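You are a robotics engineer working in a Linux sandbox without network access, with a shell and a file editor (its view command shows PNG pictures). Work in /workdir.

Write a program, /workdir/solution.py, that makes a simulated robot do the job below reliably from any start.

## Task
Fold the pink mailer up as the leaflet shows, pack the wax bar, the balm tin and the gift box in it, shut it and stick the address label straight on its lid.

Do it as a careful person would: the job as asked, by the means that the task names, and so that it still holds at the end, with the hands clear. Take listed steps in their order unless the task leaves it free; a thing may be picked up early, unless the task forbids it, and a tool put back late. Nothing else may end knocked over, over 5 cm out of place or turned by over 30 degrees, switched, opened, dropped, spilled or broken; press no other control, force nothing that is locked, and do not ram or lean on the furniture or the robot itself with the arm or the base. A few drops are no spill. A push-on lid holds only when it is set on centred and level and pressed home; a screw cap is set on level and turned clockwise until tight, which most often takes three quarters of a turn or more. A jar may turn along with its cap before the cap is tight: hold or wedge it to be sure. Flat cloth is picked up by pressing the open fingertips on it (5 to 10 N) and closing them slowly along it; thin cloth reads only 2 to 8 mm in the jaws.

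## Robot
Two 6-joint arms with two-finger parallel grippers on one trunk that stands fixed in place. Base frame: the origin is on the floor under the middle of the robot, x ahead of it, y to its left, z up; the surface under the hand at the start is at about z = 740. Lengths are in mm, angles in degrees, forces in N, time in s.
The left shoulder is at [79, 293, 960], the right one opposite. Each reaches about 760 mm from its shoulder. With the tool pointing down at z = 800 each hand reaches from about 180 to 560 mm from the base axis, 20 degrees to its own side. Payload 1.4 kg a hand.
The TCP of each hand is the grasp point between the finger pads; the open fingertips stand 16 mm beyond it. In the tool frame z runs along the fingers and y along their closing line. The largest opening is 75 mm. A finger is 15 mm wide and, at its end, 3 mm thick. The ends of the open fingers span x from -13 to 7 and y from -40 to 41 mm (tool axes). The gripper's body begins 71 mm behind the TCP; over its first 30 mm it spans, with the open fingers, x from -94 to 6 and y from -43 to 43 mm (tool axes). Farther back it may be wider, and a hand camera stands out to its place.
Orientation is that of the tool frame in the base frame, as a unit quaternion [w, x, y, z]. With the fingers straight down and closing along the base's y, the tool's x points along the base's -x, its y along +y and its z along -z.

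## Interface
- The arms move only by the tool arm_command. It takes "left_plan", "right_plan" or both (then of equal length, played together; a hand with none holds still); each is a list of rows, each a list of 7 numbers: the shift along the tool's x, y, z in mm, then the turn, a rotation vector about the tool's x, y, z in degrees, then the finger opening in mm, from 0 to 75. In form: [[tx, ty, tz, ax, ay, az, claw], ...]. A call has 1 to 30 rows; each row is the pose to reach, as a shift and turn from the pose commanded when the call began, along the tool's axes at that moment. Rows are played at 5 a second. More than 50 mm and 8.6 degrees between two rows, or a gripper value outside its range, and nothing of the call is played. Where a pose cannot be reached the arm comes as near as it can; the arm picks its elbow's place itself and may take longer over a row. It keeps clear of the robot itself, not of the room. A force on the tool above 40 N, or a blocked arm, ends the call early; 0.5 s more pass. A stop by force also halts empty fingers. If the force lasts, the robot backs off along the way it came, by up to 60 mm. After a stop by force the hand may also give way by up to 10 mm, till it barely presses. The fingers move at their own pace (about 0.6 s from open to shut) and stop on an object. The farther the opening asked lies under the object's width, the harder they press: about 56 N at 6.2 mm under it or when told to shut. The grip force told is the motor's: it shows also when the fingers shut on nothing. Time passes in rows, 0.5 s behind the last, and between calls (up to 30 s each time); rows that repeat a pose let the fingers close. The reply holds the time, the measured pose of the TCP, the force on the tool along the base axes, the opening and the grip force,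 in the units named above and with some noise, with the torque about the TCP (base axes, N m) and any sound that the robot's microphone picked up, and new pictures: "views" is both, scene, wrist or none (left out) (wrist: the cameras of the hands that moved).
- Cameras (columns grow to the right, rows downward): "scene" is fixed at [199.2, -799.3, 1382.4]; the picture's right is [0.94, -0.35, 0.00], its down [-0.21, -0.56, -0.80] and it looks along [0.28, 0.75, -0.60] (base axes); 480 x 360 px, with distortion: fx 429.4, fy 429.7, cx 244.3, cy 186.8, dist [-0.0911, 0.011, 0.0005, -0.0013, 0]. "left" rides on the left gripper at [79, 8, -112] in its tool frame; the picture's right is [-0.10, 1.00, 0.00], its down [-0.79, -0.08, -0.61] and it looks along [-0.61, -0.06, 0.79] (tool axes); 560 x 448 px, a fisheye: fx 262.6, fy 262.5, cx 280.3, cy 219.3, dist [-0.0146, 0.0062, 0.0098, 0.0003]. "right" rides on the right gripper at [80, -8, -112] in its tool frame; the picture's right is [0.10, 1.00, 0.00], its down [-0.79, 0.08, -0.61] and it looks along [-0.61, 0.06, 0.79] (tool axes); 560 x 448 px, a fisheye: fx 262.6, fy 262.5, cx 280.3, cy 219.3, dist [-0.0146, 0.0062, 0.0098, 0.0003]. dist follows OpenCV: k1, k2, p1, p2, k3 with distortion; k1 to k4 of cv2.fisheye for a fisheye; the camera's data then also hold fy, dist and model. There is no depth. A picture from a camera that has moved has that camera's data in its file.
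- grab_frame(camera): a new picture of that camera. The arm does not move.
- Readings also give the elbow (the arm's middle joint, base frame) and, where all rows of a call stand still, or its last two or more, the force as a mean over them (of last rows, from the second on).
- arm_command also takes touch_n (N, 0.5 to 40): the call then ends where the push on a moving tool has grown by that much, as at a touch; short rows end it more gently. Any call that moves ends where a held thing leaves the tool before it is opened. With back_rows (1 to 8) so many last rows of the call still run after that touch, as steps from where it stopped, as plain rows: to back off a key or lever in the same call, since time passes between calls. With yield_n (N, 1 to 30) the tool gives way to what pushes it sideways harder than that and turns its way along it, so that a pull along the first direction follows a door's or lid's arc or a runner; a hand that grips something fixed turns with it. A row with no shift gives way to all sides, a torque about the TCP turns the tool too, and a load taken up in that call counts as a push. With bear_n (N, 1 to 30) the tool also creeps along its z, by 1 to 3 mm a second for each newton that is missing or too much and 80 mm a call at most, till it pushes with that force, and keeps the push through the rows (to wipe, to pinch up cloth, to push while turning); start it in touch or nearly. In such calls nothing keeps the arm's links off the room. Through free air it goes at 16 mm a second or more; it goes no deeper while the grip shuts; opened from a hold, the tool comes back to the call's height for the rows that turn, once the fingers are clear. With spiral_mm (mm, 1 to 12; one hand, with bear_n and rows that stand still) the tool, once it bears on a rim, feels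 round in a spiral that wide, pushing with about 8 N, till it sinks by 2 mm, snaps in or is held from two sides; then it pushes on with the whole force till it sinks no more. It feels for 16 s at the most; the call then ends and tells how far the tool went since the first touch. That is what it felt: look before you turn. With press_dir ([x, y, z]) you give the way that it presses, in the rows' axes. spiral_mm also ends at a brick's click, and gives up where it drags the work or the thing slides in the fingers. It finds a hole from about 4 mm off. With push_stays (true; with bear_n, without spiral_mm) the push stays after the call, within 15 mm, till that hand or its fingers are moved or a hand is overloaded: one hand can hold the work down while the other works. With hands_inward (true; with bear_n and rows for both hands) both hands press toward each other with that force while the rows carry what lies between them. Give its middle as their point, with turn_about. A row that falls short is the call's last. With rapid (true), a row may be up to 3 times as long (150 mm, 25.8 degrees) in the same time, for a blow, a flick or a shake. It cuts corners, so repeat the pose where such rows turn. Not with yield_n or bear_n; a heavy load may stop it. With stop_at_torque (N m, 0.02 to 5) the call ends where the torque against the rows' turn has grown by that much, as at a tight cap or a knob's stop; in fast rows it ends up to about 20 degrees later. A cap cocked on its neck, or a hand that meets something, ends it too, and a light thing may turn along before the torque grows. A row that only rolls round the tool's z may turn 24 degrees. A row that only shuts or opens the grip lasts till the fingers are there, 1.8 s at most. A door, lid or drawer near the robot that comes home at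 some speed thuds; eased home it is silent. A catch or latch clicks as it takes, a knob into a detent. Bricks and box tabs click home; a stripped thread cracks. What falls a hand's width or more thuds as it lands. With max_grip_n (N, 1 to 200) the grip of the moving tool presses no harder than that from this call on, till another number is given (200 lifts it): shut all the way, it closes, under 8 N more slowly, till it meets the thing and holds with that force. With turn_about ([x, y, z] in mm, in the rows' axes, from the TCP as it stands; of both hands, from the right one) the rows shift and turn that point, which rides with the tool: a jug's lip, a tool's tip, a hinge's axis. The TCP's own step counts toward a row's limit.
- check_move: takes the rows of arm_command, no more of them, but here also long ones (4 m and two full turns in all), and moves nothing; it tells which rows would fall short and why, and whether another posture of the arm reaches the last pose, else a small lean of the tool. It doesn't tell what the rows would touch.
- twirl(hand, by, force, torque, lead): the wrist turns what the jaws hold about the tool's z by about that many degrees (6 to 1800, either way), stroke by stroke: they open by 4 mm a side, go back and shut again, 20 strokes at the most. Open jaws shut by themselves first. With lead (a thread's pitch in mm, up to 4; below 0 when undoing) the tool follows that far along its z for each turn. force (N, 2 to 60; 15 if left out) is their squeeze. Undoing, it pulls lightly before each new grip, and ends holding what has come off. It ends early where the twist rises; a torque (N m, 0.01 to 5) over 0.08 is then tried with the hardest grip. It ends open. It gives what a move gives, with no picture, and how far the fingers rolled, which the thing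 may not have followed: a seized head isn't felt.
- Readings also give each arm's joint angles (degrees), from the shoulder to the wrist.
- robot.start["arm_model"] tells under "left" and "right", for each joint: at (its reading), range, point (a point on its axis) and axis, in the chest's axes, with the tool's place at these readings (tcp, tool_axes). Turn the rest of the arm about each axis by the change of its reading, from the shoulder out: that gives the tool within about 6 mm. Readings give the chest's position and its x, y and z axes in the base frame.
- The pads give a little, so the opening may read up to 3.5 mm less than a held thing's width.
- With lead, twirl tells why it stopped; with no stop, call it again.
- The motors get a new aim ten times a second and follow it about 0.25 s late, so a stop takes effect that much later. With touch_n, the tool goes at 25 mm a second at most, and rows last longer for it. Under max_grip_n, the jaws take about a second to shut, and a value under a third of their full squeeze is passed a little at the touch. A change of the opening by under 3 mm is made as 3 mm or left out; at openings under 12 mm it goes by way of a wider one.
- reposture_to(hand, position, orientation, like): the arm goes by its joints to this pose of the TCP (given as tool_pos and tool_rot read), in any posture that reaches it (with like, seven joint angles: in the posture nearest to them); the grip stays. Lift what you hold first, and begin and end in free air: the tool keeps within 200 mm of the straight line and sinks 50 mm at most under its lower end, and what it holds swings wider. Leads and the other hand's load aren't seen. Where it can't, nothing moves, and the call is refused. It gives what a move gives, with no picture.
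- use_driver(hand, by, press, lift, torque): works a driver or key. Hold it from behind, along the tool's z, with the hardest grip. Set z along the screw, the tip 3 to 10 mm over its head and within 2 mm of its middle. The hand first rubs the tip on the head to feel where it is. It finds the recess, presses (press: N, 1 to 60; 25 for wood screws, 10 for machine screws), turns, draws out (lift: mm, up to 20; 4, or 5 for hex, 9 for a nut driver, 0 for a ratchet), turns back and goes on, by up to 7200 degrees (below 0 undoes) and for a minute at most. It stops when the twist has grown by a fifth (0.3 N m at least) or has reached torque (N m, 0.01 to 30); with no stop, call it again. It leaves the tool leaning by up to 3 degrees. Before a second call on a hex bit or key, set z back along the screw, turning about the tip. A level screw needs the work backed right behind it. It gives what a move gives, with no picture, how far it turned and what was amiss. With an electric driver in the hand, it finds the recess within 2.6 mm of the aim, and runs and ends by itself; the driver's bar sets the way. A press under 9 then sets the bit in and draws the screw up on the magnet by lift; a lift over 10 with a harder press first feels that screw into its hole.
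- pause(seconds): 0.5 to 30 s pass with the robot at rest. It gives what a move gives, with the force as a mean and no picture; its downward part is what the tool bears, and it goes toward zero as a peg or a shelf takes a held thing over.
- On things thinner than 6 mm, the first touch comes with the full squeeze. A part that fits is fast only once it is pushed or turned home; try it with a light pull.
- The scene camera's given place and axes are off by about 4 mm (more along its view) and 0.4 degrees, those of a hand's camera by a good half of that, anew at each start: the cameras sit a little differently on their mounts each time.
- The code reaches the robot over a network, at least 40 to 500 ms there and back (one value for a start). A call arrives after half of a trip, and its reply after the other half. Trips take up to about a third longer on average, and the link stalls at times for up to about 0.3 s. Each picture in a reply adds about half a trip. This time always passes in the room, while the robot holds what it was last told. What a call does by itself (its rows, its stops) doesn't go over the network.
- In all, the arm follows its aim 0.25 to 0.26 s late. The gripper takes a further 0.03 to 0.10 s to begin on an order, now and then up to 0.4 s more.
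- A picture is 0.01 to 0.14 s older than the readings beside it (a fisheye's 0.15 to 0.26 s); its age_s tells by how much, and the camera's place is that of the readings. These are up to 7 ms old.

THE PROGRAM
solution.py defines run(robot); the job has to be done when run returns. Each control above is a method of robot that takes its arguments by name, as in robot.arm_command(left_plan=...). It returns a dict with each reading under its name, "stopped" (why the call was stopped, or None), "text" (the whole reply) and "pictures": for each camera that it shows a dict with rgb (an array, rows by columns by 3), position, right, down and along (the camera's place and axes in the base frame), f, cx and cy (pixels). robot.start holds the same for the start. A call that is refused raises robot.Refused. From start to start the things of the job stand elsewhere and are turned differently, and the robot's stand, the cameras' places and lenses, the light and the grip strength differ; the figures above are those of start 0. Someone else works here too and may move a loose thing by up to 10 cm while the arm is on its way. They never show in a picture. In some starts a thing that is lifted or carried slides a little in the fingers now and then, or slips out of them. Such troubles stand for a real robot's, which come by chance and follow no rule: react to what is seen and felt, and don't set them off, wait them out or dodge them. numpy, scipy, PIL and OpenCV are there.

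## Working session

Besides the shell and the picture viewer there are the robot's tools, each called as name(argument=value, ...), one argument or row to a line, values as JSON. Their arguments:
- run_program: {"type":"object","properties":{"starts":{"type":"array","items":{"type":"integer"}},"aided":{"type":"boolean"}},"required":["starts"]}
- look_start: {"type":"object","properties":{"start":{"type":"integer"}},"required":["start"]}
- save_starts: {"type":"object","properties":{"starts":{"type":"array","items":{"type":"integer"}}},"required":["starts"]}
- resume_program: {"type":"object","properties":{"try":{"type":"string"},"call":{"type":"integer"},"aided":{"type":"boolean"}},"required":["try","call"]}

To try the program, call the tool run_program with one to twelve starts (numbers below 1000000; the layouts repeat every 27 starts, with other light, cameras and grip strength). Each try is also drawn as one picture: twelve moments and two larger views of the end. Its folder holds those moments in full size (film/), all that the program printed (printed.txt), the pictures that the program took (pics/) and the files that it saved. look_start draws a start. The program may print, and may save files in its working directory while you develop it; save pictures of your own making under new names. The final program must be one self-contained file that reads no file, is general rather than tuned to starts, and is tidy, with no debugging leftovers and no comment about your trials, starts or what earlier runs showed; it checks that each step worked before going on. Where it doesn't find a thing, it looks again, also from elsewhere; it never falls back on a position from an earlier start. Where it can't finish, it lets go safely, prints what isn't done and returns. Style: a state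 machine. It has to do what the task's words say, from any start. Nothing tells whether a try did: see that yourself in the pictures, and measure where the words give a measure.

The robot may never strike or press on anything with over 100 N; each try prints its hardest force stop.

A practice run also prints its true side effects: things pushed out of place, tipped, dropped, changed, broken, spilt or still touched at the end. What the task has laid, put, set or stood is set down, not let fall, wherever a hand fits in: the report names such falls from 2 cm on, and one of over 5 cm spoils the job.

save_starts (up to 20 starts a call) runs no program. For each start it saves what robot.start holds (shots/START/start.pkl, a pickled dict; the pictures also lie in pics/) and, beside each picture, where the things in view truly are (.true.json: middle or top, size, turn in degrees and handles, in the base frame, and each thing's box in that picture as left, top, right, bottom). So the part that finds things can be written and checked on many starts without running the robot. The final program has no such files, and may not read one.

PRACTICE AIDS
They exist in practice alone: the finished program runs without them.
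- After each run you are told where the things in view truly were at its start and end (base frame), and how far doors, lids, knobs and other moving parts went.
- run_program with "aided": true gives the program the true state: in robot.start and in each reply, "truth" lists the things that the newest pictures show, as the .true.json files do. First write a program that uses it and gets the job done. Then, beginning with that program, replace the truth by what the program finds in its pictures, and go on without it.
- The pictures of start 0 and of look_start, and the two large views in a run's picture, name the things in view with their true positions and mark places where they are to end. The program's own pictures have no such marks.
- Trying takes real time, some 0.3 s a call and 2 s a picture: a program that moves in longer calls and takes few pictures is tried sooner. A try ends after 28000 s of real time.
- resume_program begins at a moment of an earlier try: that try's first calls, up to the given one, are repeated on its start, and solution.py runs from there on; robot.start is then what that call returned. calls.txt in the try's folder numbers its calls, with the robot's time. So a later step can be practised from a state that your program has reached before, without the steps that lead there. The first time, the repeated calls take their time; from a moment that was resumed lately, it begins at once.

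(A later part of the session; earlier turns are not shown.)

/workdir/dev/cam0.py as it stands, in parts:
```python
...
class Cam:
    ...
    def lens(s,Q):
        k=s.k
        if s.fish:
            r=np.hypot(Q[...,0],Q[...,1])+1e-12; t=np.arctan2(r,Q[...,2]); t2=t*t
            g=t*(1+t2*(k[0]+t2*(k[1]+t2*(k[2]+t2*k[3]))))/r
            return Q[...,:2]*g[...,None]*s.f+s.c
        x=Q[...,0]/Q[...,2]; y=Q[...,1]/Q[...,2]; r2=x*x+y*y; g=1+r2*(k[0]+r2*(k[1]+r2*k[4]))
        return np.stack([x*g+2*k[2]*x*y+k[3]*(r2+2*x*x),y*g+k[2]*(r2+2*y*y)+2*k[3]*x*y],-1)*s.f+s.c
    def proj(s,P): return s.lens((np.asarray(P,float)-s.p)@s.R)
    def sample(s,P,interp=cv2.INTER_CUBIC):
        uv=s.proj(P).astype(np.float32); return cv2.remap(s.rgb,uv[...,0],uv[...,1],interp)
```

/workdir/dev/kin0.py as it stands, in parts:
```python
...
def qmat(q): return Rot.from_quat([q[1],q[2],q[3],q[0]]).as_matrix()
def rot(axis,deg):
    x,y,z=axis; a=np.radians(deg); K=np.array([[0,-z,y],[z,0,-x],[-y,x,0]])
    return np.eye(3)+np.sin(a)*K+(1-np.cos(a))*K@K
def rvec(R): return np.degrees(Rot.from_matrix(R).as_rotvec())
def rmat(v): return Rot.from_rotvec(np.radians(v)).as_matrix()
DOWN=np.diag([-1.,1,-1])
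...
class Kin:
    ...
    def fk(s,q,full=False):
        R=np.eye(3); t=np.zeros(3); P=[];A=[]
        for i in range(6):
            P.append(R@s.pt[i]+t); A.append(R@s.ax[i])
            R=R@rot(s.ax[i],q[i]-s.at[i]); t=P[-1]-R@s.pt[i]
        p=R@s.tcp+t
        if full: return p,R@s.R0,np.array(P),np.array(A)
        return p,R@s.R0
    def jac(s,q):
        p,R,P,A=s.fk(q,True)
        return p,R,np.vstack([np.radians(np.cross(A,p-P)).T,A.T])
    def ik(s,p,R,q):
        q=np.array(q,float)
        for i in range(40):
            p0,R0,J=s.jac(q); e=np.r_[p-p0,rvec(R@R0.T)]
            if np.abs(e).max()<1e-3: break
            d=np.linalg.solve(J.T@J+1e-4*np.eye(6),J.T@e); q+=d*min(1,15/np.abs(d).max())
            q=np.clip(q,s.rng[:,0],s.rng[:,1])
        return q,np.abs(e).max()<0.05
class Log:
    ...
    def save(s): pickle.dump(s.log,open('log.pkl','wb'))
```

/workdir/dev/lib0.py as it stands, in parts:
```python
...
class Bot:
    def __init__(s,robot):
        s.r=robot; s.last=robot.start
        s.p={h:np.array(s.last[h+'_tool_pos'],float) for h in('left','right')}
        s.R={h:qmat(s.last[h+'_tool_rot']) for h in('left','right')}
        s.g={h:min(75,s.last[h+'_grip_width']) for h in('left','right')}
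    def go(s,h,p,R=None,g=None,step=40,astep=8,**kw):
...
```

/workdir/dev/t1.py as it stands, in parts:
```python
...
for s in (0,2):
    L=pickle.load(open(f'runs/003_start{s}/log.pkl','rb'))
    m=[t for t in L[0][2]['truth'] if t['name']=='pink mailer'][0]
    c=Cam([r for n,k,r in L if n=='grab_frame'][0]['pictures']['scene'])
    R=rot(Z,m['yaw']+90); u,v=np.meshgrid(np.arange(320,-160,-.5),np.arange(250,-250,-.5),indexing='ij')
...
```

View /workdir/v/a.png

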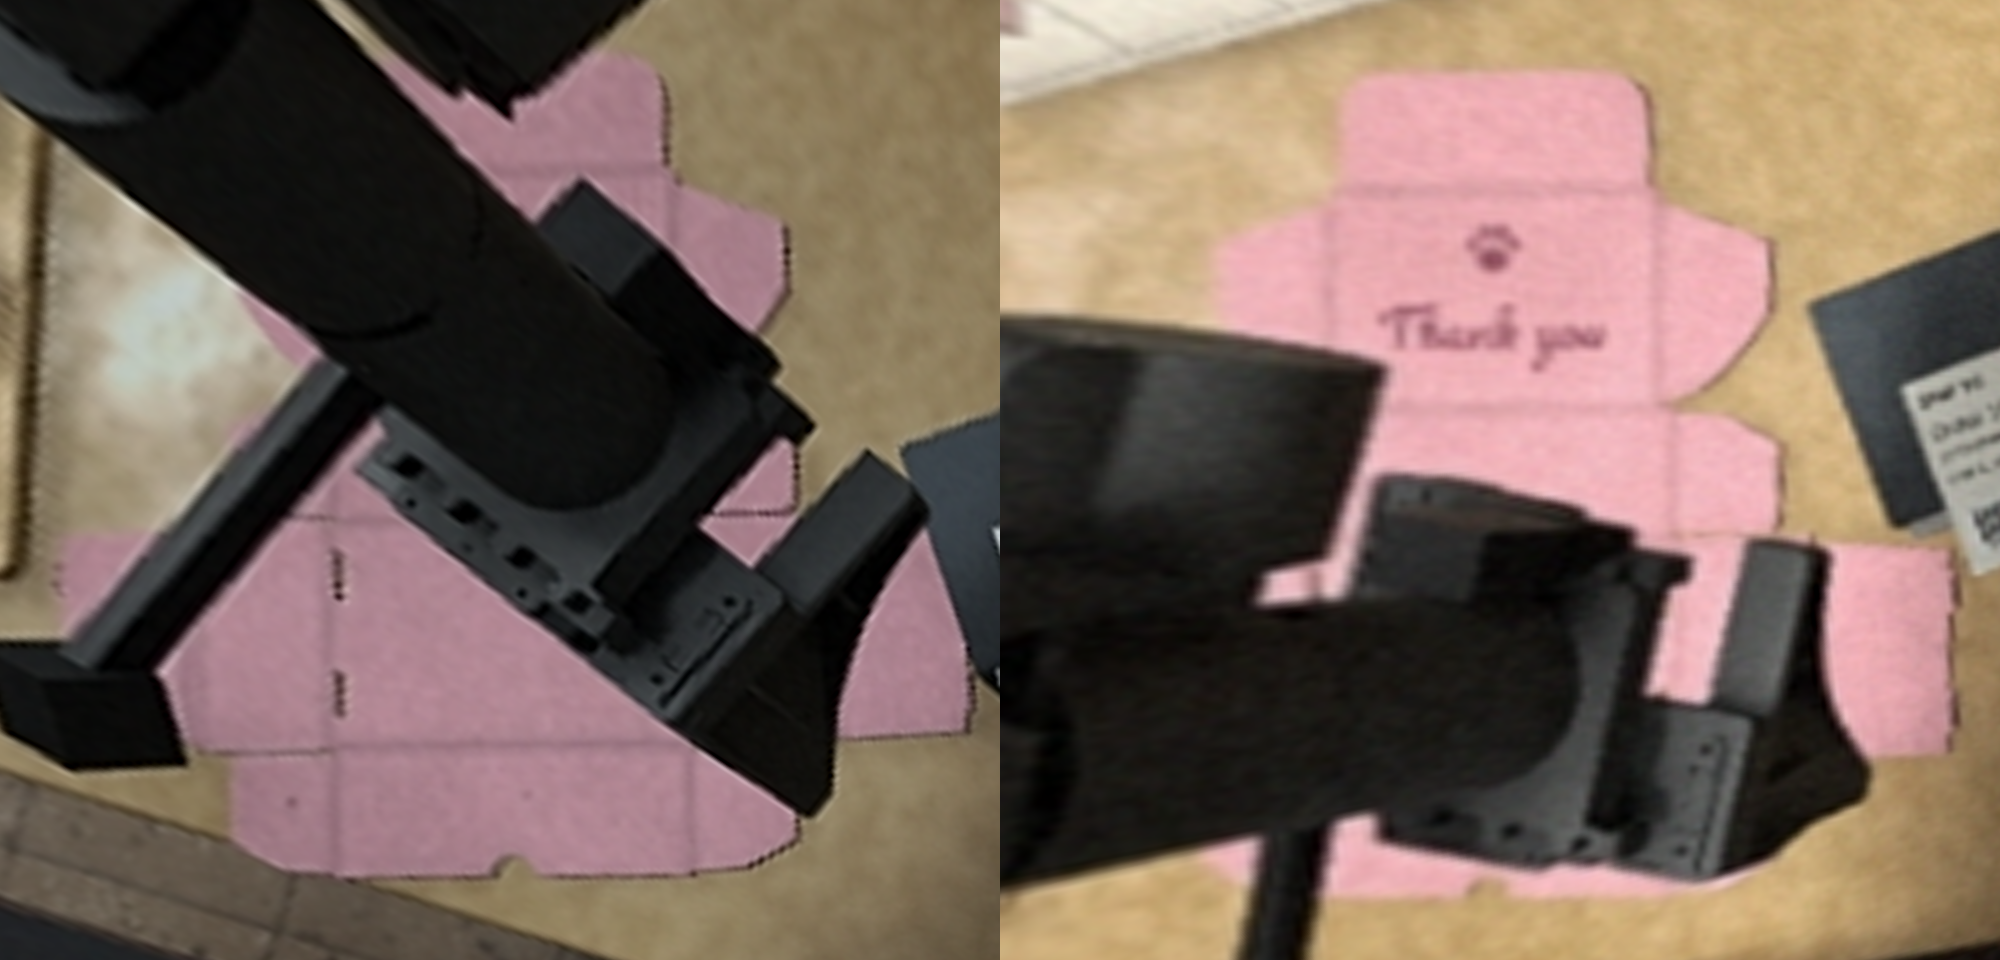

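View /workdir/v/b.png

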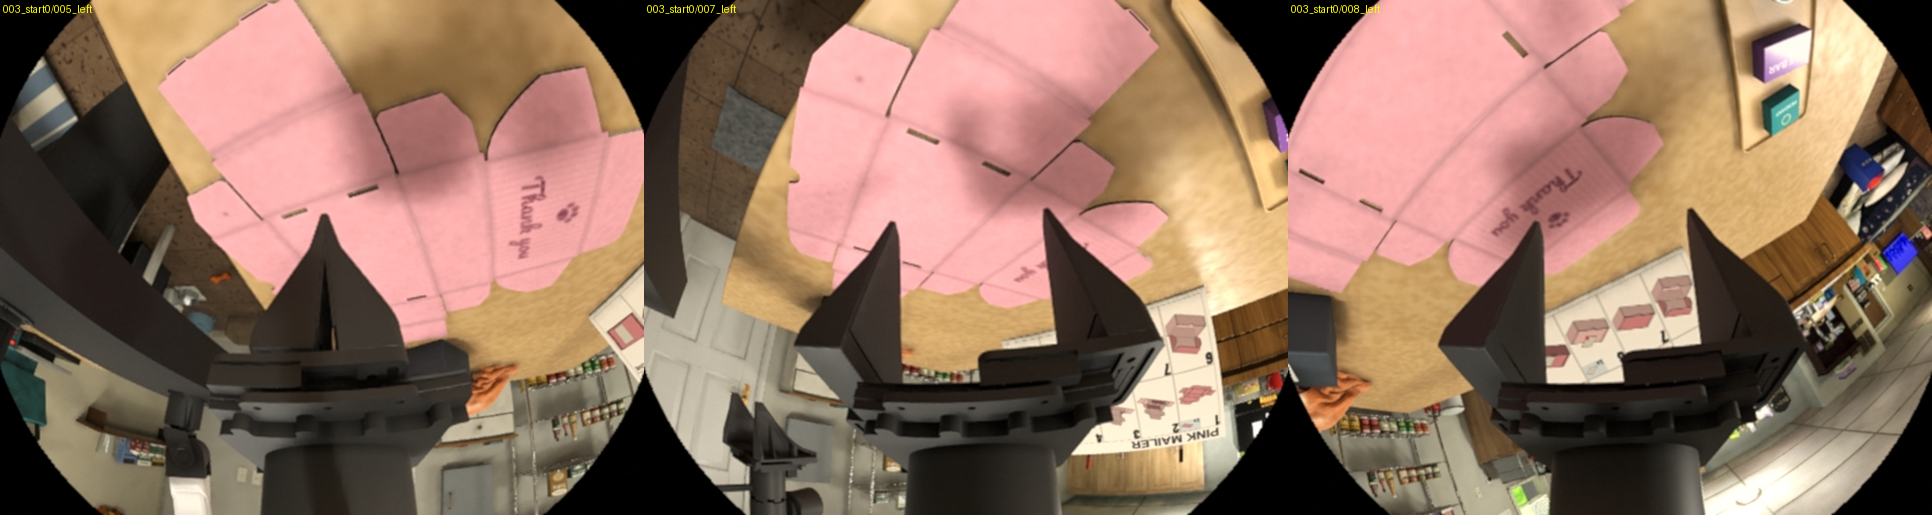

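```bash
cd /workdir; cat > dev/flat0.py <<'EOF'
import sys; sys.path.insert(0,'dev')
from kin0 import *; from cam0 import *
from PIL import Image
from scipy.ndimage import map_coordinates
HALF=[[(289,0),(289,62)],[(275,77),(234,77)],[(222,86),(205,136)],[(201,138),(173,138)],
 [(118,120),(105,139)],[(100,141),(66,141)],[(56,145),(56,156)],[(52,168),(52,224)],[(15,228),(-15,228)],[(-52,224),(-52,168)],[(-56,156),(-56,145)],
 [(-66,141),(-100,141)],[(-105,139),(-118,120)],[(-121.5,86),(-121.5,14)]]
def samples(half=HALF,step=4):
    P=[];N=[];I=[]
    for i,(a,b) in enumerate(half):
        a=np.array(a,float);b=np.array(b,float); L=np.linalg.norm(b-a); t=(b-a)/L; n=np.array([t[1],-t[0]])
        for x in np.linspace(0,L,int(L/step)+2):
            for s in(1,-1): P.append([*(a+t*x)*[1,s],1.5]); N.append([*n*[1,s],0]); I.append(i)
    return np.array(P),np.array(N),np.array(I)
def pinkness(rgb):
    f=rgb.astype(np.float32); return (f[...,0]+f[...,2]-2*f[...,1])/(f.sum(-1)+30), f.mean(-1)
def edges(c,pk,lum,P,N,w):
    uv=c.proj(P); T=np.cross(N,Z); t=c.proj(P+T*.5)-uv; t/=np.linalg.norm(t,axis=1)[:,None]; n=np.c_[t[:,1],-t[:,0]]
    n*=np.sign(((c.proj(P+N*.5)-uv)*n).sum(1))[:,None]
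    s=np.arange(-w-3,w+3.01,.5); q=uv[:,None]+n[:,None]*s[None,:,None]
    a=map_coordinates(pk,[q[...,1],q[...,0]],order=1,cval=np.nan); l=map_coordinates(lum,[q[...,1],q[...,0]],order=1,cval=0)
    g=np.nan_to_num(a[:,:-12]+a[:,3:-9]-a[:,9:-3]-a[:,12:])/2
    g[(l[:,12:]<.6*l[:,:-12])]=0
    j=g.argmax(1); r=np.arange(len(P)); ok=g[r,j]>.08
    seg=np.nan_to_num(a[r[:,None],j[:,None]+np.arange(13)]); hi=seg[:,:2].mean(1); lo=seg[:,-2:].mean(1)
    d=s[j]+((seg-lo[:,None])/(hi-lo+1e-9)[:,None]).sum(1)*.5-.25
    return uv+n*d[:,None],n,ok&(np.abs(d)<w+1)
def fit(c,P,N):
    pk,lum=pinkness(c.rgb)
    for w in(35,25,15,8,4,3,3):
        m,n,ok=edges(c,pk,lum,P,N,w)
        if ok.sum()<30: return None
        for it in range(4):
            Q=(P[ok]-c.p)@c.R; u=c.lens(Q); e=((m[ok]-u)*n[ok]).sum(1)
            D=np.stack([((c.lens(Q+np.eye(3)[i]*.01)-u)*n[ok]).sum(1)/.01 for i in range(3)],1)
            J=np.c_[-D,np.radians(np.cross(D,Q))]; W=1/(1+(e/(w/5))**2)
            d=np.linalg.solve(J.T@(J*W[:,None])+np.diag([.02]*3+[.1]*3)*w,J.T@(W*e))
            c.p=c.p+c.R@d[:3]; c.R=c.R@rmat(d[3:])
    sc=((c.proj(P+N)-c.proj(P))*n).sum(1)
    return ok,e,sc[ok],J.T@(J*W[:,None])
def load(run):
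    L=pickle.load(open(f'runs/{run}/log.pkl','rb')); tr={t['name']:t for n,k,r in L for t in r['truth']}
    d=np.array(tr['pink mailer left inner wall']['handles'][0])-tr['pink mailer right inner wall']['handles'][0]
    R=rot(Z,np.degrees(np.arctan2(-d[0],d[1]))); o=np.array(tr['pink mailer']['centre'])*[1,1,0]+[0,0,740]
    out=[]
    for n,k,r in L[1:]:
        for h in('left','right'):
            if h in r['pictures']:
                c=Cam(r['pictures'][h]); c.p0=c.p; c.R0=c.R; c.p=R.T@(c.p-o); c.R=R.T@c.R; c.r=r; c.h=h; out.append(c)
    return out,R,o,L
if __name__=='__main__':
    P,N,I=samples(); cams=[]
    for s in range(3):
        cs,R,o,L=load(f'003_start{s}'); cams+=cs
    u,v=np.meshgrid(np.arange(310,-140,-.25),np.arange(240,-240,-.25),indexing='ij'); G=np.stack([u,v,0*u+1.5],-1)
    for rep in range(3):
        E=np.zeros(len(P)); C=E+1e-9; good=[]
        for c in cams:
            f=fit(c,P,N)
            if f is None: continue
            ok,e,sc,_=f
            if ok.sum()>120 and np.median(np.abs(e))<.8:
                good.append(c); w=sc**2*(np.abs(e)<2.5); E[ok]+=e/sc*w; C[ok]+=w; c.med=np.median(np.abs(e))
        print(len(good),len(cams),np.mean([c.med for c in good]))
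        for i in range(I.max()+1):
            k=I==i; A=np.c_[np.ones(k.sum()),np.repeat(np.linspace(-1,1,k.sum()//2),2)]; w=np.sqrt(C[k])
            x=np.linalg.lstsq(A*w[:,None],E[k]/C[k]*w,rcond=None)[0]; P[k]+=N[k]*(A@x)[:,None]
            if rep==2: print(P[k][0,:2],P[k][-2,:2])
    acc=0;ws=1e-20
    for c in good[::2]:
        im=c.sample(G).astype(np.float32); d=np.linalg.norm(G-c.p,axis=-1); w=cv2.erode((im[...,0]>125).astype(np.uint8),np.ones((5,5)))*(c.p[2]/d**3*1e4)**2+1e-9
        w=cv2.morphologyEx(w.astype(np.float32),cv2.MORPH_CLOSE,np.ones((25,25)))
        acc=acc+im*w[...,None]; ws=ws+w
    im=np.clip(acc/ws[...,None],0,255).astype(np.uint8); Image.fromarray(im).save('v/ortho.png')
    for a in range(-140,320,20):
        for b in range(-240,241,20): cv2.circle(im,((240-b)*4,(310-a)*4),2 if a%100 or b%100 else 4,(0,0,255),-1)
    Image.fromarray(im[:,:1100]).save('v/a.png')
EOF
time python3 dev/flat0.py
```

```text
96 96 0.29265687148321623
96 96 0.10716491249765037
96 96 0.09206452717181494
[289.2   0. ] [288.6  62. ]
[275.   76.5] [234.   77.8]
[222.3  86.1] [204.7 135.9]
[201.  137.6] [173.  137.6]
[116.  118.6] [104.7 138.8]
[100.  141.9] [ 66.  141.8]
[ 57.9 145. ] [ 57.5 156. ]
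[ 53.3 168. ] [ 50.8 224. ]
[ 15. 227.] [-15.  226.9]
[-51.5 224. ] [-54.1 168. ]
[-58.1 156. ] [-58.5 145. ]
[-66.  141.6] [-100.   141.5]
[-104.8  138.9] [-116.2  118.8]
[-121.3   86. ] [-121.3   14. ]
real	0m52.444s
user	0m48.181s
sys	0m6.858s
```

View /workdir/v/a.png

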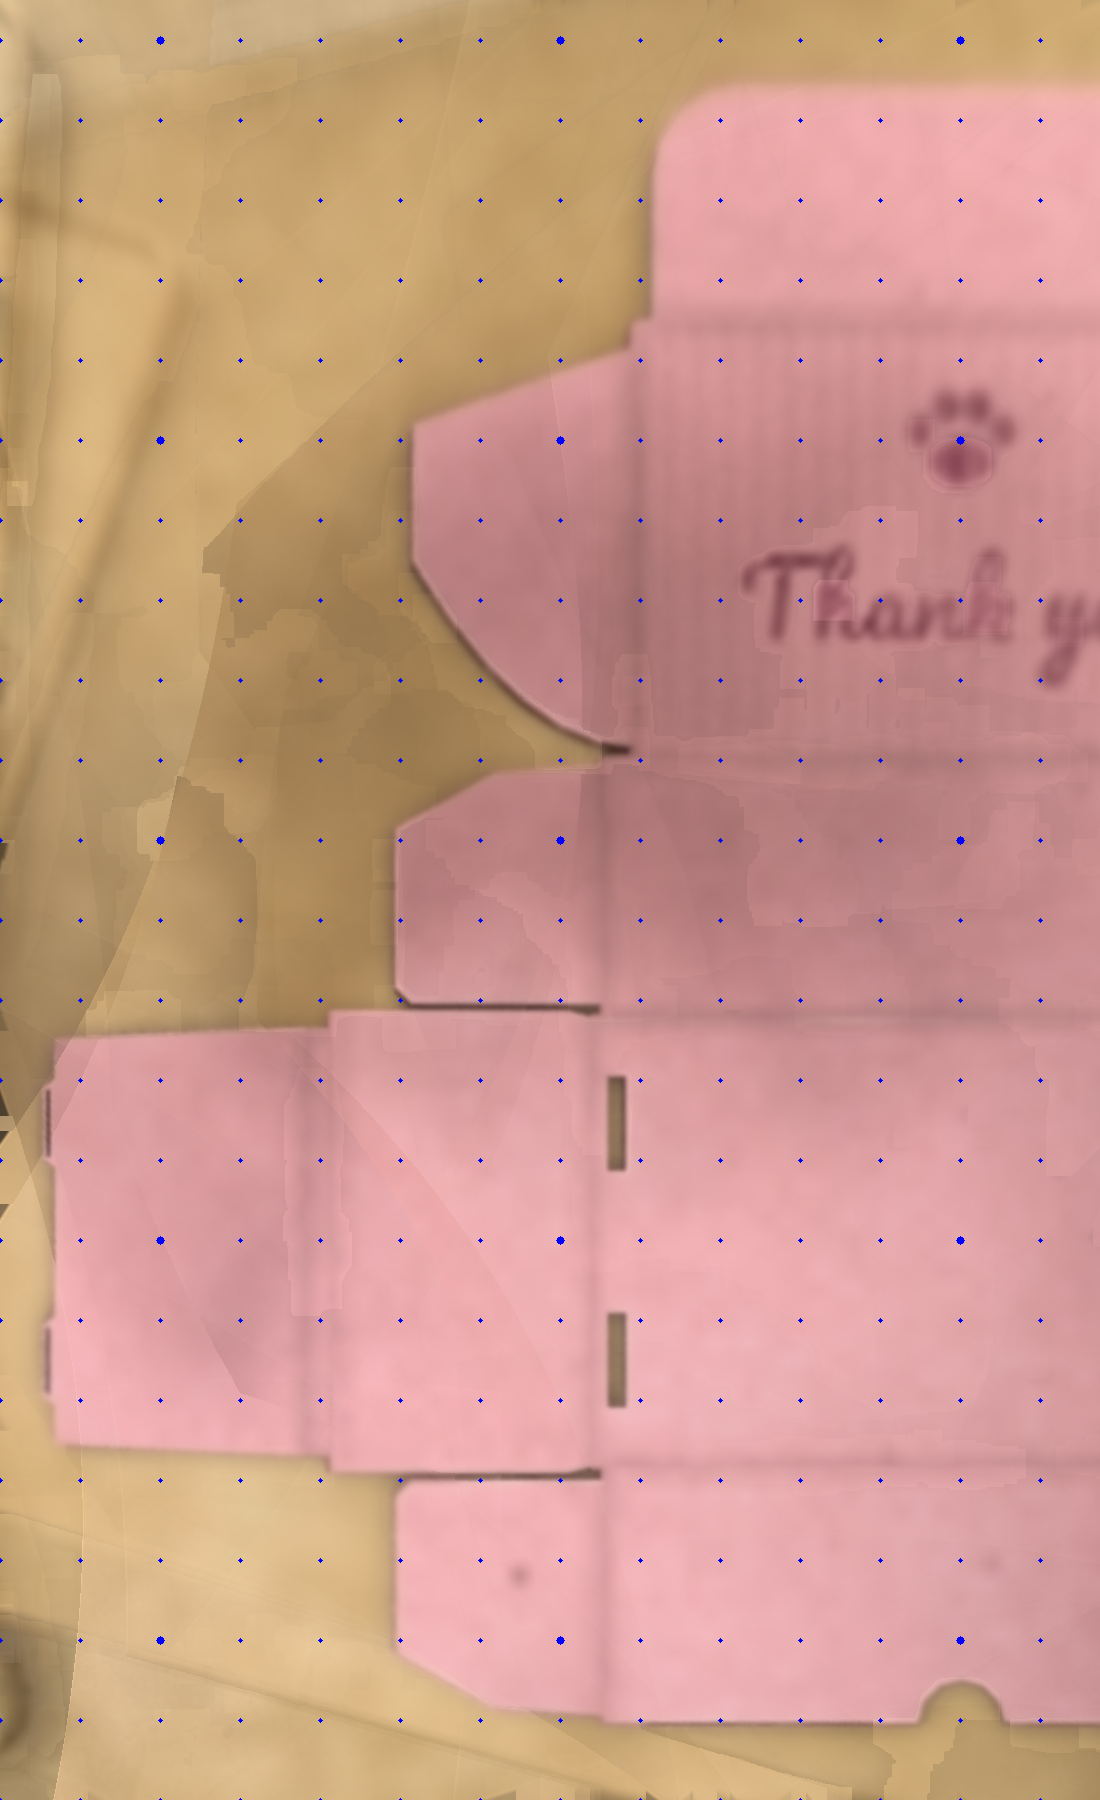

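```bash
cd /workdir; cat > dev/t2.py <<'EOF'
from flat0 import *
import glob,collections
D=collections.defaultdict(list)
for s in range(20):
    tr={t['name']:t for f in glob.glob(f'shots/{s}/pics/*.true.json') for t in json.load(open(f))['things']}
    for n,t in tr.items():
        if 'pivot' in t:
            for k in('pivot','centre'): D[n.replace('left ','').replace('right ',''),k].append(np.linalg.norm(np.array(t[k])-tr['pink mailer']['centre']))
for s in range(3):
    cs,R,o,L=load(f'003_start{s}'); tr={t['name']:t for n,k,r in L for t in r['truth']}
    for n,t in tr.items():
        if 'pivot' in t:
            for k in('pivot','centre'): D[n.replace('left ','').replace('right ',''),k].append(np.linalg.norm(np.array(t[k])-tr['pink mailer']['centre']))
for k,v in sorted(D.items()): print(k,len(v),round(np.mean(v),2),round(np.std(v),2))
H=[[(288.9,0),(288.9,56)],[(268,77.1),(234,77.5)],[(222.3,86.1),(204.7,135.9)],[(201,137.6),(173,137.6)],[(116.1,118.7),(104.7,138.8)],[(100,141.7),(66,141.7)],[(58,145),(58,155)],[(53.7,168),(51.1,224)],[(15,227),(-15,227)],[(-51.1,224),(-53.7,168)],[(-58,155),(-58,145)],[(-66,141.7),(-100,141.7)],[(-104.7,138.8),(-116.1,118.7)],[(-121.3,86),(-121.3,14)]]
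P,N,I=samples(H); out={}
for s in range(3):
    cs,R,o,L=load(f'003_start{s}')
    for h in('left','right'):
        K=Kin(L[0][2],h); rec=[]
        for c in cs:
            if c.h!=h: continue
            fit(c,P,N); ok,e,sc,H_=fit(c,P,N); r=c.r
            p=np.array(r[h+'_tool_pos']); Rt=qmat(r[h+'_tool_rot']); q,_=K.ik(p,Rt,r['qc'])
            rec.append(dict(q=q,qc=r['qc'],q0=r['q0'],p=p,R=Rt,cp=R@c.p+o,cR=R@c.R,mp=Rt.T@(c.p0-p),mR=Rt.T@c.R0,H=H_,g=r[h+'_grip_width'],pic=r['pictures'][h]))
            d=rec[-1]; RT=d['cR']@d['mR'].T; pT=d['cp']-RT@d['mp']
            if s==0: print(h,q,'dp',pT-p,'dR',rvec(RT@Rt.T),'tool',rvec(Rt.T@RT),np.sqrt(np.diag(np.linalg.inv(H_)))[:3]*.5)
        out[s,h]=(K,rec)
pickle.dump(out,open('dev/cal.pkl','wb'))
EOF
python3 dev/t2.py
```

```text
('pink mailer back ear', 'centre') 21 144.61 0.38
('pink mailer back ear', 'pivot') 21 126.97 0.43
('pink mailer back wall', 'centre') 11 89.01 0.32
('pink mailer back wall', 'pivot') 11 56.47 0.48
('pink mailer front ear', 'centre') 36 144.75 0.41
('pink mailer front ear', 'pivot') 36 127.22 0.34
('pink mailer front wall', 'centre') 18 88.79 0.41
('pink mailer front wall', 'pivot') 18 56.59 0.37
('pink mailer inner wall', 'centre') 30 197.17 0.32
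('pink mailer inner wall', 'pivot') 30 165.22 0.37
('pink mailer lid', 'centre') 3 176.13 0.44
('pink mailer lid', 'pivot') 3 121.29 0.32
('pink mailer lid wing', 'centre') 10 206.03 0.23
('pink mailer lid wing', 'pivot') 10 192.86 0.35
('pink mailer outer wall', 'centre') 37 126.02 0.41
('pink mailer outer wall', 'pivot') 37 93.34 0.29
('pink mailer wall top', 'centre') 39 161.9 0.44
('pink mailer wall top', 'pivot') 39 158.31 0.38
left [ 42.2  33.4  96.1  43.7  75.7 -50.4] dp [ 2.   7.5 -3.3] dR [ 1.1  1.7 -0.7] tool [1.9 1.  0.1] [0.1 0.1 0.1]
left [ 47.8  23.7 110.1  23.   90.3  11.8] dp [ 1.1  7.3 -7. ] dR [ 1.8  1.6 -1.1] tool [-0.1  2.5  1. ] [0.2 0.2 0.1]
left [ 48.9  54.9  48.1  72.7 121.4  39.1] dp [ 1.   6.1 -6.1] dR [ 1.7  2.1 -0.6] tool [-0.9  1.9  1.8] [0.5 0.8 0.3]
left [ 57.1  14.7 109.8  32.2  98.9 -15.2] dp [ 2.4  9.  -8.5] dR [ 2.3  1.5 -0.7] tool [0.9 2.4 1.1] [0.2 0.3 0.1]
left [ 51.1  22.7  91.6  48.8  74.  -42. ] dp [ 1.8  7.7 -5.9] dR [ 1.5  1.2 -0.9] tool [1.5 1.4 0.3] [0.7 0.7 0.3]
left [33.  47.5 58.  71.9 74.7 23.4] dp [-0.6  2.1 -1. ] dR [ 0.8  1.7 -1. ] tool [-0.5  2.   0.5] [0.4 0.3 0.1]
left [ 53.1  55.9  47.9  66.5 105.2  69.6] dp [ 2.1  7.3 -7. ] dR [ 2.1  2.1 -1. ] tool [-2.2  1.4  1.7] [0.3 0.2 0.1]
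left [ 54.9  45.2  72.6  63.8  87.  -10.9] dp [ 3.9  8.5 -3.9] dR [ 1.7  1.6 -0.4] tool [0.7 2.2 0.2] [0.2 0.3 0.1]
left [38.1 49.2 49.  71.1 77.7 16.7] dp [-1.   4.  -3.6] dR [ 1.4  1.6 -1. ] tool [-0.6  2.2  0.6] [0.4 0.4 0.2]
left [40.9 34.6 78.2 57.1 86.1 16.9] dp [-0.2  6.  -4.2] dR [ 1.4  2.  -0.8] tool [-0.4  2.4  0.5] [0.3 0.3 0.1]
left [ 62.2  46.7  68.8  56.1 103.1  43.2] dp [ 2.3  8.3 -6.2] dR [ 2.3  1.7 -1.2] tool [-1.3  2.2  1.7] [0.3 0.3 0.1]
left [ 49.1  46.3  58.3  64.9 107.3 -22.8] dp [-0.6  5.7 -6.3] dR [ 1.6  2.1 -1. ] tool [1.5 1.8 1.6] [0.3 0.3 0.1]
left [42.4 45.1 85.1 30.2 73.6  2.7] dp [-1.1  7.2 -6.5] dR [ 1.7  1.6 -1.1] tool [0.1 2.6 0.4] [0.2 0.1 0.1]
left [ 42.5  49.   65.9  67.9  72.3 -31. ] dp [ 2.5  5.4 -2.1] dR [ 0.8  1.4 -0.5] tool [ 1.1  1.2 -0. ] [0.2 0.2 0.1]
left [ 47.4  45.2  77.2  32.8  86.  -30.8] dp [ 1.1  9.9 -9.2] dR [ 1.8  1.8 -0.9] tool [1.8 2.  0.6] [0.5 0.3 0.2]
left [ 66.   39.2  90.6  33.4 109.2 -16.3] dp [ 3.8 10.2 -9.3] dR [ 2.5  1.7 -1.3] tool [1.6 2.1 2. ] [0.2 0.2 0.1]
right [ 25.5 -15.9 140.2  29.1  81.4 -23.1] dp [  2.1  -2.7 -12.3] dR [-0.9  4.3 -1.3] tool [-1.9  3.5  2.2] [0.3 0.3 0.1]
right [ 42.5  32.9  90.5  55.7 118.8  62.9] dp [ 11.1 -13.4  -8. ] dR [-2.2  2.3 -1.1] tool [ 3.   1.5 -0.6] [0.4 0.2 0.1]
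right [ 24.8  -3.9 125.   29.2  77.5   6.4] dp [  3.8  -2.2 -12.2] dR [-1.   4.3 -1. ] tool [0.2 3.9 2.2] [0.4 0.2 0.1]
right [ 55.7   3.5 112.7  44.6 103.3 -13.6] dp [  4.9 -10.1 -13.6] dR [-2.7  3.  -1.2] tool [-1.4  3.9  0.5] [0.6 0.5 0.4]
right [ 25.    2.2 117.7  35.3  67.1  -6.2] dp [ 2.4 -2.3 -9.7] dR [-1.3  4.2 -0.9] tool [-0.5  3.6  2.7] [0.5 0.3 0.2]
right [ 34.2  21.1 118.9  13.9  82.3  -1.8] dp [  4.8  -7.  -11.2] dR [-1.6  3.9 -1.1] tool [-0.4  3.9  1.9] [0.4 0.2 0.1]
right [26.1 46.2 83.1 55.9 76.9 37. ] dp [ 7.7 -5.5 -6. ] dR [-1.9  3.2 -1.2] tool [2.1 2.5 2.1] [0.3 0.2 0.1]
right [ 33.5  30.7  83.6  58.5 113.1  46. ] dp [  7.2  -9.6 -10.5] dR [-1.7  3.  -1.2] tool [ 2.6  2.5 -0.2] [0.5 0.3 0.2]
right [ 18.3  29.2  97.2  56.7  67.2 -13.9] dp [ 2.7  1.5 -3.8] dR [-1.3  4.  -1.5] tool [-0.9  3.2  3. ] [0.3 0.3 0.1]
right [ 18.4  24.3 117.4  35.8  83.   -8.6] dp [ 2.1  0.5 -6. ] dR [-0.7  3.8 -1.2] tool [-1.   3.6  1.7] [0.2 0.4 0.1]
right [ 48.   11.6 106.6  55.6 110.   -9.6] dp [  5.3  -7.7 -11.7] dR [-2.1  2.9 -1.4] tool [-1.2  3.7  0.2] [0.5 0.5 0.1]
right [ 39.8   7.8 138.6  12.1  69.7 -51.9] dp [ -1.5  -9.9 -11.7] dR [-2.8  4.3 -0.9] tool [-3.6  2.5  2.8] [0.4 0.6 0.7]
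right [ 41.9  10.4 136.2  26.7 117.   54.5] dp [ 11.5 -12.3  -9.1] dR [-2.1  2.6 -0.8] tool [ 2.7  2.  -0.8] [0.4 0.2 0.3]
right [14.  32.1 98.2 56.1 78.4  0.3] dp [ 5.6  1.8 -3.2] dR [-1.   3.3 -1.7] tool [-0.   3.   2.4] [0.4 0.4 0.2]
right [ 29.3  12.4 106.4  66.6 103.5  28.8] dp [ 7.8 -4.9 -7.5] dR [-1.3  2.8 -1.4] tool [1.3 3.1 0.6] [0.5 0.4 0.3]
right [ 40.8  14.5 111.4  48.4 104.    4.6] dp [ 5.8 -7.9 -8.8] dR [-2.1  3.  -1.6] tool [0.1 3.9 0.7] [0.4 0.3 0.1]
```

```bash
cd /workdir; cat > dev/t3.py <<'EOF'
from flat0 import *
np.set_printoptions(precision=2)
out=pickle.load(open('dev/cal.pkl','rb'))
def grav(K,q):
    p,R,P,A=K.fk(q,True)
    # rough masses
    com=[(1,1.47,(P[1]+P[2])/2),(2,0.98,(P[2]+P[3])/2),(3,0.47,P[3]*.3+P[4]*.7),(4,0.40,P[5]-R[:,2]*30),(5,0.6,P[5]+R[:,2]*35)]
    return np.array([sum(np.cross((c-P[j])/1000,[0,0,-9.81*m])@A[j] for l,m,c in com if l>=j) for j in range(6)])
def feats(K,d):
    p,R,P,A=K.fk(d['q'],True); _,_,J=K.jac(d['q']); F={}
    F['off']=J; F['grav']=(J*grav(K,d['q']))[:,1:5]
    F['gsign']=(J*np.tanh(grav(K,d['q'])/.03))[:,3:5]
    F['back']=J*np.clip((d['qc']-d['q'])/np.array([.3,1.2,.7,.6,.7,.7]),-1,1)
    F['gain']=J*(d['q']-[40,30,90,50,90,0])/50
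    F['mpos']=np.vstack([R,np.zeros((3,3))])
    F['mrot']=np.vstack([np.radians(np.cross(R.T,-R@d['mp'])).T,R])
    F['bpos']=np.vstack([np.eye(3),np.zeros((3,3))])
    F['brot']=np.vstack([np.radians(np.cross(np.eye(3),p-P[0])).T,np.eye(3)])[:,:2]
    return F
if __name__=='__main__':
  for use in (['off'],['off','grav'],['off','grav','mpos','mrot'],['off','grav','mpos','mrot','back'],['off','grav','mpos','mrot','gsign'],['off','grav','mpos','mrot','gain'],['off','grav','mpos','mrot','bpos','brot'],['off','grav','mpos','mrot','gsign','back','bpos']):
    print(use)
    for key,(K,rec) in out.items():
        A=[];b=[]
        for d in rec:
            RT=d['cR']@d['mR'].T; pT=d['cp']-RT@d['mp']; F=feats(K,d); w=np.array([1,1,1,4,4,4])
            A.append(np.hstack([F[u] for u in use])*w[:,None]); b.append(np.r_[pT-d['p'],rvec(RT@d['R'].T)]*w)
        A=np.vstack(A); b=np.hstack(b); x=np.linalg.solve(A.T@A+.1*np.eye(A.shape[1]),A.T@b); e=((b-A@x).reshape(-1,6)/w)
        print('  ',key,e.std(0), x if len(use) in(4,7) else '')
EOF
python3 dev/t3.py
```

```text
['off']
   (0, 'left') [1.28 2.4  1.73 0.2  0.24 0.23] 
   (0, 'right') [3.89 4.79 4.32 0.3  0.53 0.2 ] 
   (1, 'left') [2.01 1.21 1.03 0.23 0.26 0.34] 
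   (1, 'right') [1.98 1.91 0.96 0.3  0.32 0.24] 
   (2, 'left') [2.11 1.87 1.27 0.25 0.3  0.21] 
   (2, 'right') [3.13 3.31 2.84 0.23 0.33 0.17] 
['off', 'grav']
   (0, 'left') [1.1  2.18 1.47 0.24 0.17 0.23] 
   (0, 'right') [2.61 3.9  2.06 0.77 0.4  0.2 ] 
   (1, 'left') [1.73 1.17 1.02 0.19 0.22 0.34] 
   (1, 'right') [1.47 1.47 0.96 0.28 0.3  0.24] 
   (2, 'left') [1.91 1.72 1.21 0.28 0.2  0.21] 
   (2, 'right') [2.24 2.93 1.69 0.38 0.39 0.18] 
['off', 'grav', 'mpos', 'mrot']
   (0, 'left') [1.   1.94 1.04 0.29 0.18 0.23] [-1.01  2.49 -1.67  2.   -0.65 -0.83 -0.08 -0.04  1.22  0.65  1.36 -0.19  0.35 -0.05  0.01  1.  ]
   (0, 'right') [1.42 3.18 1.62 0.57 0.34 0.18] [-1.8   3.9  -3.67  3.74  0.15  1.01 -0.18  0.21  0.77 -0.51 -3.94  1.11  7.3  -0.73 -0.21 -1.3 ]
   (1, 'left') [0.9  1.25 1.08 0.19 0.16 0.34] [-0.73  0.46  0.41 -0.33 -0.95  0.63 -0.    0.01  0.91  1.65  2.46  0.17  0.91 -0.06 -0.17 -0.45]
   (1, 'right') [1.22 1.38 0.76 0.29 0.26 0.22] [-0.82  0.83 -0.32  0.41  0.03  4.29 -0.02  0.04  0.9   1.41  0.13  1.85 -0.29 -0.44 -0.26  0.18]
   (2, 'left') [1.1  1.56 1.03 0.24 0.22 0.22] [-1.89  0.97 -0.16  1.03 -2.77  0.57 -0.01  0.04  1.01  1.41 -3.09 -0.58  0.55  0.17  0.05  0.25]
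   (2, 'right') [1.19 2.14 1.16 0.27 0.24 0.17] [-1.01  1.82 -1.24  1.06  0.09  0.71 -0.1   0.09  0.74  0.33 -3.19  1.48  4.21 -0.46 -0.01 -1.44]
['off', 'grav', 'mpos', 'mrot', 'back']
   (0, 'left') [0.81 1.61 0.84 0.26 0.17 0.11] 
   (0, 'right') [1.39 2.89 1.51 0.5  0.42 0.19] 
   (1, 'left') [0.6  0.86 0.9  0.11 0.13 0.14] 
   (1, 'right') [0.87 1.   0.5  0.23 0.13 0.12] 
   (2, 'left') [0.67 1.   0.86 0.23 0.16 0.09] 
   (2, 'right') [1.16 1.94 1.03 0.22 0.23 0.14] 
['off', 'grav', 'mpos', 'mrot', 'gsign']
   (0, 'left') [1.   1.95 1.04 0.28 0.18 0.23] 
   (0, 'right') [1.32 3.14 1.62 0.57 0.34 0.19] 
   (1, 'left') [0.87 1.26 1.09 0.17 0.16 0.34] 
   (1, 'right') [1.12 1.4  0.74 0.29 0.26 0.22] 
   (2, 'left') [1.1  1.58 1.02 0.23 0.21 0.22] 
   (2, 'right') [1.07 2.1  1.17 0.27 0.21 0.17] 
['off', 'grav', 'mpos', 'mrot', 'gain']
   (0, 'left') [1.12 1.11 0.95 0.21 0.2  0.27] 
   (0, 'right') [1.87 2.15 1.47 0.44 0.36 0.35] 
   (1, 'left') [0.95 1.   1.1  0.17 0.14 0.32] 
   (1, 'right') [1.28 1.07 0.72 0.24 0.26 0.23] 
   (2, 'left') [1.32 1.14 0.96 0.2  0.22 0.21] 
   (2, 'right') [1.24 1.34 0.79 0.18 0.24 0.28] 
['off', 'grav', 'mpos', 'mrot', 'bpos', 'brot']
   (0, 'left') [0.9  0.74 0.52 0.11 0.14 0.21] 
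   (0, 'right') [0.81 0.97 0.61 0.14 0.11 0.19] 
   (1, 'left') [0.84 0.94 0.56 0.17 0.13 0.31] 
   (1, 'right') [1.12 0.99 0.46 0.16 0.24 0.22] 
   (2, 'left') [0.95 0.83 0.37 0.12 0.16 0.21] 
   (2, 'right') [0.83 0.93 0.5  0.11 0.17 0.19] 
['off', 'grav', 'mpos', 'mrot', 'gsign', 'back', 'bpos']
   (0, 'left') [0.67 0.6  0.78 0.08 0.11 0.1 ] [-0.23  0.27 -1.09  0.42 -0.6  -0.28  0.02  0.15  0.7   0.72  2.03 -0.24  0.26 -0.16 -0.21  0.8   1.68  0.01 -0.18 -0.1  -0.02 -0.1  -0.16 -0.18  8.31 -0.62 -2.46]
   (0, 'right') [0.76 0.94 0.71 0.13 0.08 0.13] [-0.23  0.68 -0.38  3.25  0.02  2.09 -0.03  0.12  0.32  0.56 -3.97  1.61  3.29 -0.38 -0.45 -0.93  0.28  0.04 -0.18 -0.04 -0.01  0.11 -0.09 -0.15 15.82 -1.69 -3.94]
   (1, 'left') [0.51 0.82 0.87 0.09 0.12 0.14] [-0.56  0.1  -0.56  0.09 -0.92  0.92  0.04  0.09  0.6   1.48  2.76 -0.06  0.08 -0.06 -0.19 -0.32  0.2  -0.06 -0.22 -0.06  0.08 -0.07 -0.16 -0.38  1.06  1.33 -2.69]
   (1, 'right') [0.62 0.75 0.42 0.15 0.13 0.12] [-0.43  0.3  -0.83  0.89 -0.18  4.67 -0.01  0.16  0.26  0.25  0.58  2.05 -1.18 -0.11 -0.33  0.11  0.2   0.07 -0.2  -0.11 -0.12 -0.24 -0.17 -0.26  4.01 -2.04 -2.88]
   (2, 'left') [0.51 0.48 0.8  0.12 0.11 0.09] [-1.16  0.2  -0.75  0.19 -2.72  1.29  0.02  0.2   0.6   0.63 -2.69 -0.9   0.52  0.08 -0.11  0.29  1.27  0.04 -0.22 -0.05  0.01 -0.14 -0.2  -0.2   5.94  2.43 -1.88]
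   (2, 'right') [0.79 0.86 0.65 0.09 0.1  0.11] [-0.35 -0.21  1.04  0.39  0.11  1.07  0.    0.04  0.37  0.26 -2.94  1.39  1.45 -0.38 -0.17 -1.18  0.31  0.02 -0.16 -0.05  0.01  0.05 -0.2  -0.15  9.18  1.56 -1.22]
```

```bash
cd /workdir; cat > dev/t4.py <<'EOF'
from t3 import *
pri=dict(off=[1,1,1,3,3,3],grav=[.1,.1,1,1],mpos=[2]*3,mrot=[.25]*3,bpos=[10]*3,brot=[1,1],back=[.3]*6,gsign=[.3,.3])
for use in (list(pri),):
    for key,(K,rec) in out.items():
        A=[];b=[];A0=[];b0=[]
        for d in rec:
            RT=d['cR']@d['mR'].T; pT=d['cp']-RT@d['mp']; F=feats(K,d)
            a=np.hstack([F[u] for u in use]); e=np.r_[pT-d['p'],rvec(RT@d['R'].T)]
            A0.append(a); b0.append(e); w=np.array([2,2,2,10,10,10]); A.append(a*w[:,None]); b.append(e*w)
        A=np.vstack(A); b=np.hstack(b); s=np.hstack([pri[u] for u in use]); x=np.linalg.solve(A.T@A+np.diag(1/s**2),A.T@b); e=((b-A@x).reshape(-1,6)/w)
        print(key,e.std(0)); i=0; t='   '
        for u in use: t+=f' {u}{x[i:i+len(pri[u])]}'; i+=len(pri[u])
        print(t)
for key,(K,rec) in out.items(): print(key,K.pt[0],np.mean([d['mp'] for d in rec],0),rvec(rec[0]['mR']),rec[0]['pic']['f'],rec[0]['pic']['cx'],rec[0]['pic']['cy'],rec[0]['pic']['rgb'].shape)
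for s in range(3,20,2):
    st=pickle.load(open(f'shots/{s}/start.pkl','rb')); h='left'; R=qmat(st[h+'_tool_rot']); c=Cam(st['pictures'][h]); print(s,R.T@(c.p-st[h+'_tool_pos']),rvec(R.T@c.R),c.f,c.rgb.shape,st['pictures']['scene']['rgb'].shape,st['left_tool_pos'],st['right_tool_pos'],rvec(R@DOWN))
EOF
python3 dev/t4.py
```

```text
(0, 'left') [0.58 0.41 0.24 0.08 0.09 0.07]
    off[-0.08 -0.77 -0.36  2.29 -1.16 -0.75] grav[0.06 0.04 0.76 0.52] mpos[ 1.72 -1.37 -0.38] mrot[-0.13 -0.17  0.05] bpos[10.49 -0.08 -6.04] brot[ 0.51 -0.43] back[-0.18 -0.07 -0.   -0.09 -0.15 -0.16] gsign[0.1  0.02]
(0, 'right') [0.54 0.56 0.5  0.1  0.07 0.08]
    off[-0.01  0.4   0.31  3.54 -0.71  1.56] grav[0.03 0.02 0.5  0.75] mpos[-4.08  2.46  3.36] mrot[-0.27 -0.46 -0.06] bpos[18.66 -2.23 -5.77] brot[-0.29 -0.91] back[-0.19 -0.09  0.01  0.02 -0.15 -0.19] gsign[0.15 0.06]
(1, 'left') [0.44 0.64 0.36 0.08 0.08 0.12]
    off[-0.48 -0.29 -0.16  0.35 -1.68  1.45] grav[0.07 0.03 0.62 0.86] mpos[ 2.48  0.94 -0.23] mrot[-0.02 -0.14 -0.04] bpos[ 2.89  2.4  -5.42] brot[ 0.5  -0.73] back[-0.2  -0.08  0.   -0.12 -0.19 -0.31] gsign[ 0.17 -0.01]
(1, 'right') [0.49 0.64 0.37 0.13 0.14 0.09]
    off[-0.31  0.13 -0.34  1.08 -0.6   5.01] grav[0.02 0.08 0.33 0.49] mpos[ 0.46  1.22 -1.11] mrot[-0.07 -0.34 -0.01] bpos[ 5.63 -2.7  -4.42] brot[-0.15 -0.59] back[-0.2  -0.1  -0.07 -0.21 -0.22 -0.24] gsign[0.18 0.04]
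(2, 'left') [0.5  0.35 0.35 0.1  0.08 0.09]
    off[-0.99 -0.94  0.07  1.49 -3.24  1.31] grav[0.06 0.06 0.75 0.39] mpos[-3.05 -1.06 -0.03] mrot[ 0.07 -0.03  0.02] bpos[ 7.72  3.68 -4.05] brot[ 0.74 -0.12] back[-0.2  -0.06 -0.02 -0.11 -0.19 -0.17] gsign[0.07 0.01]
(2, 'right') [0.57 0.6  0.26 0.09 0.09 0.06]
    off[-0.22 -0.21  1.47  0.53 -0.56  0.2 ] grav[ 0.04 -0.01  0.5   0.31] mpos[-2.88  2.84  1.76] mrot[-0.29 -0.17 -0.08] bpos[11.07  1.22 -1.93] brot[-0.26 -0.82] back[-0.17 -0.09  0.01 -0.03 -0.24 -0.19] gsign[0.2  0.06]
(0, 'left') [ 59.9 299.9 919.1] [  79.12    8.18 -112.46] [-28.61 -31.28  91.75] 262.6 280.3 219.3 (448, 560, 3)
(0, 'right') [  59.9 -300.1  919.1] [  79.34   -8.77 -111.72] [-30.52 -27.77  81.06] 262.6 280.3 219.3 (448, 560, 3)
(1, 'left') [ 60.1 300.1 919. ] [  79.13    8.26 -112.42] [-28.3  -31.25  91.85] 262.6 280.3 219.3 (448, 560, 3)
(1, 'right') [  60.1 -299.9  919. ] [  79.32   -8.78 -111.77] [-30.61 -27.82  81.06] 262.6 280.3 219.3 (448, 560, 3)
(2, 'left') [ 60.  300.3 918.9] [  79.16    8.29 -112.44] [-28.49 -31.34  91.72] 262.6 280.3 219.3 (448, 560, 3)
(2, 'right') [  60.  -299.7  918.9] [  79.36   -8.85 -111.78] [-30.7  -27.73  81.  ] 262.6 280.3 219.3 (448, 560, 3)
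3 [  79.12    8.39 -112.34] [-28.53 -31.45  91.77] [262.6 262.5] (448, 560, 3) (360, 480, 3) [303.9, 134.2, 1003.8] [327.2, -518.9, 956.6] [-0.57  0.11 -0.57]
5 [  79.16    8.06 -112.47] [-28.58 -31.31  91.77] [262.6 262.5] (448, 560, 3) (360, 480, 3) [269.9, 450.6, 991.0] [312.3, -535.5, 955.9] [0.34 0.57 0.57]
7 [  79.06    8.15 -112.43] [-28.33 -31.47  91.68] [262.6 262.5] (448, 560, 3) (360, 480, 3) [256.4, 473.7, 1000.7] [334.6, -510.8, 956.4] [0.46 0.23 0.69]
9 [  78.83    8.33 -112.42] [-28.34 -31.4   91.74] [262.6 262.5] (448, 560, 3) (360, 480, 3) [225.7, 610.2, 956.4] [268.3, 5.2, 955.1] [1.03 0.11 0.8 ]
11 [  79.59    8.28 -112.15] [-28.45 -31.37  91.86] [262.6 262.5] (448, 560, 3) (360, 480, 3) [246.2, 483.6, 1004.1] [307.5, -126.4, 954.5] [0.57 0.34 0.69]
13 [  79.04    8.39 -112.38] [-28.52 -31.25  91.72] [262.6 262.5] (448, 560, 3) (360, 480, 3) [323.0, 229.5, 953.9] [286.9, -429.4, 989.6] [ 0.57 -0.11 -0.46]
15 [  79.51    7.91 -112.28] [-28.46 -31.41  91.82] [262.6 262.5] (448, 560, 3) (360, 480, 3) [356.0, 237.8, 975.1] [295.2, -410.2, 996.5] [-0.34  0.34 -0.23]
17 [  79.03    8.22 -112.66] [-28.47 -31.33  91.67] [262.6 262.5] (448, 560, 3) (360, 480, 3) [251.2, 589.7, 955.5] [298.0, -398.7, 951.4] [ 0.57 -0.46  0.57]
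19 [  79.27    8.35 -112.61] [-28.34 -31.35  91.82] [262.6 262.5] (448, 560, 3) (360, 480, 3) [215.0, 512.1, 988.5] [296.1, -403.8, 975.0] [ 0.92 -0.23  0.69]
```

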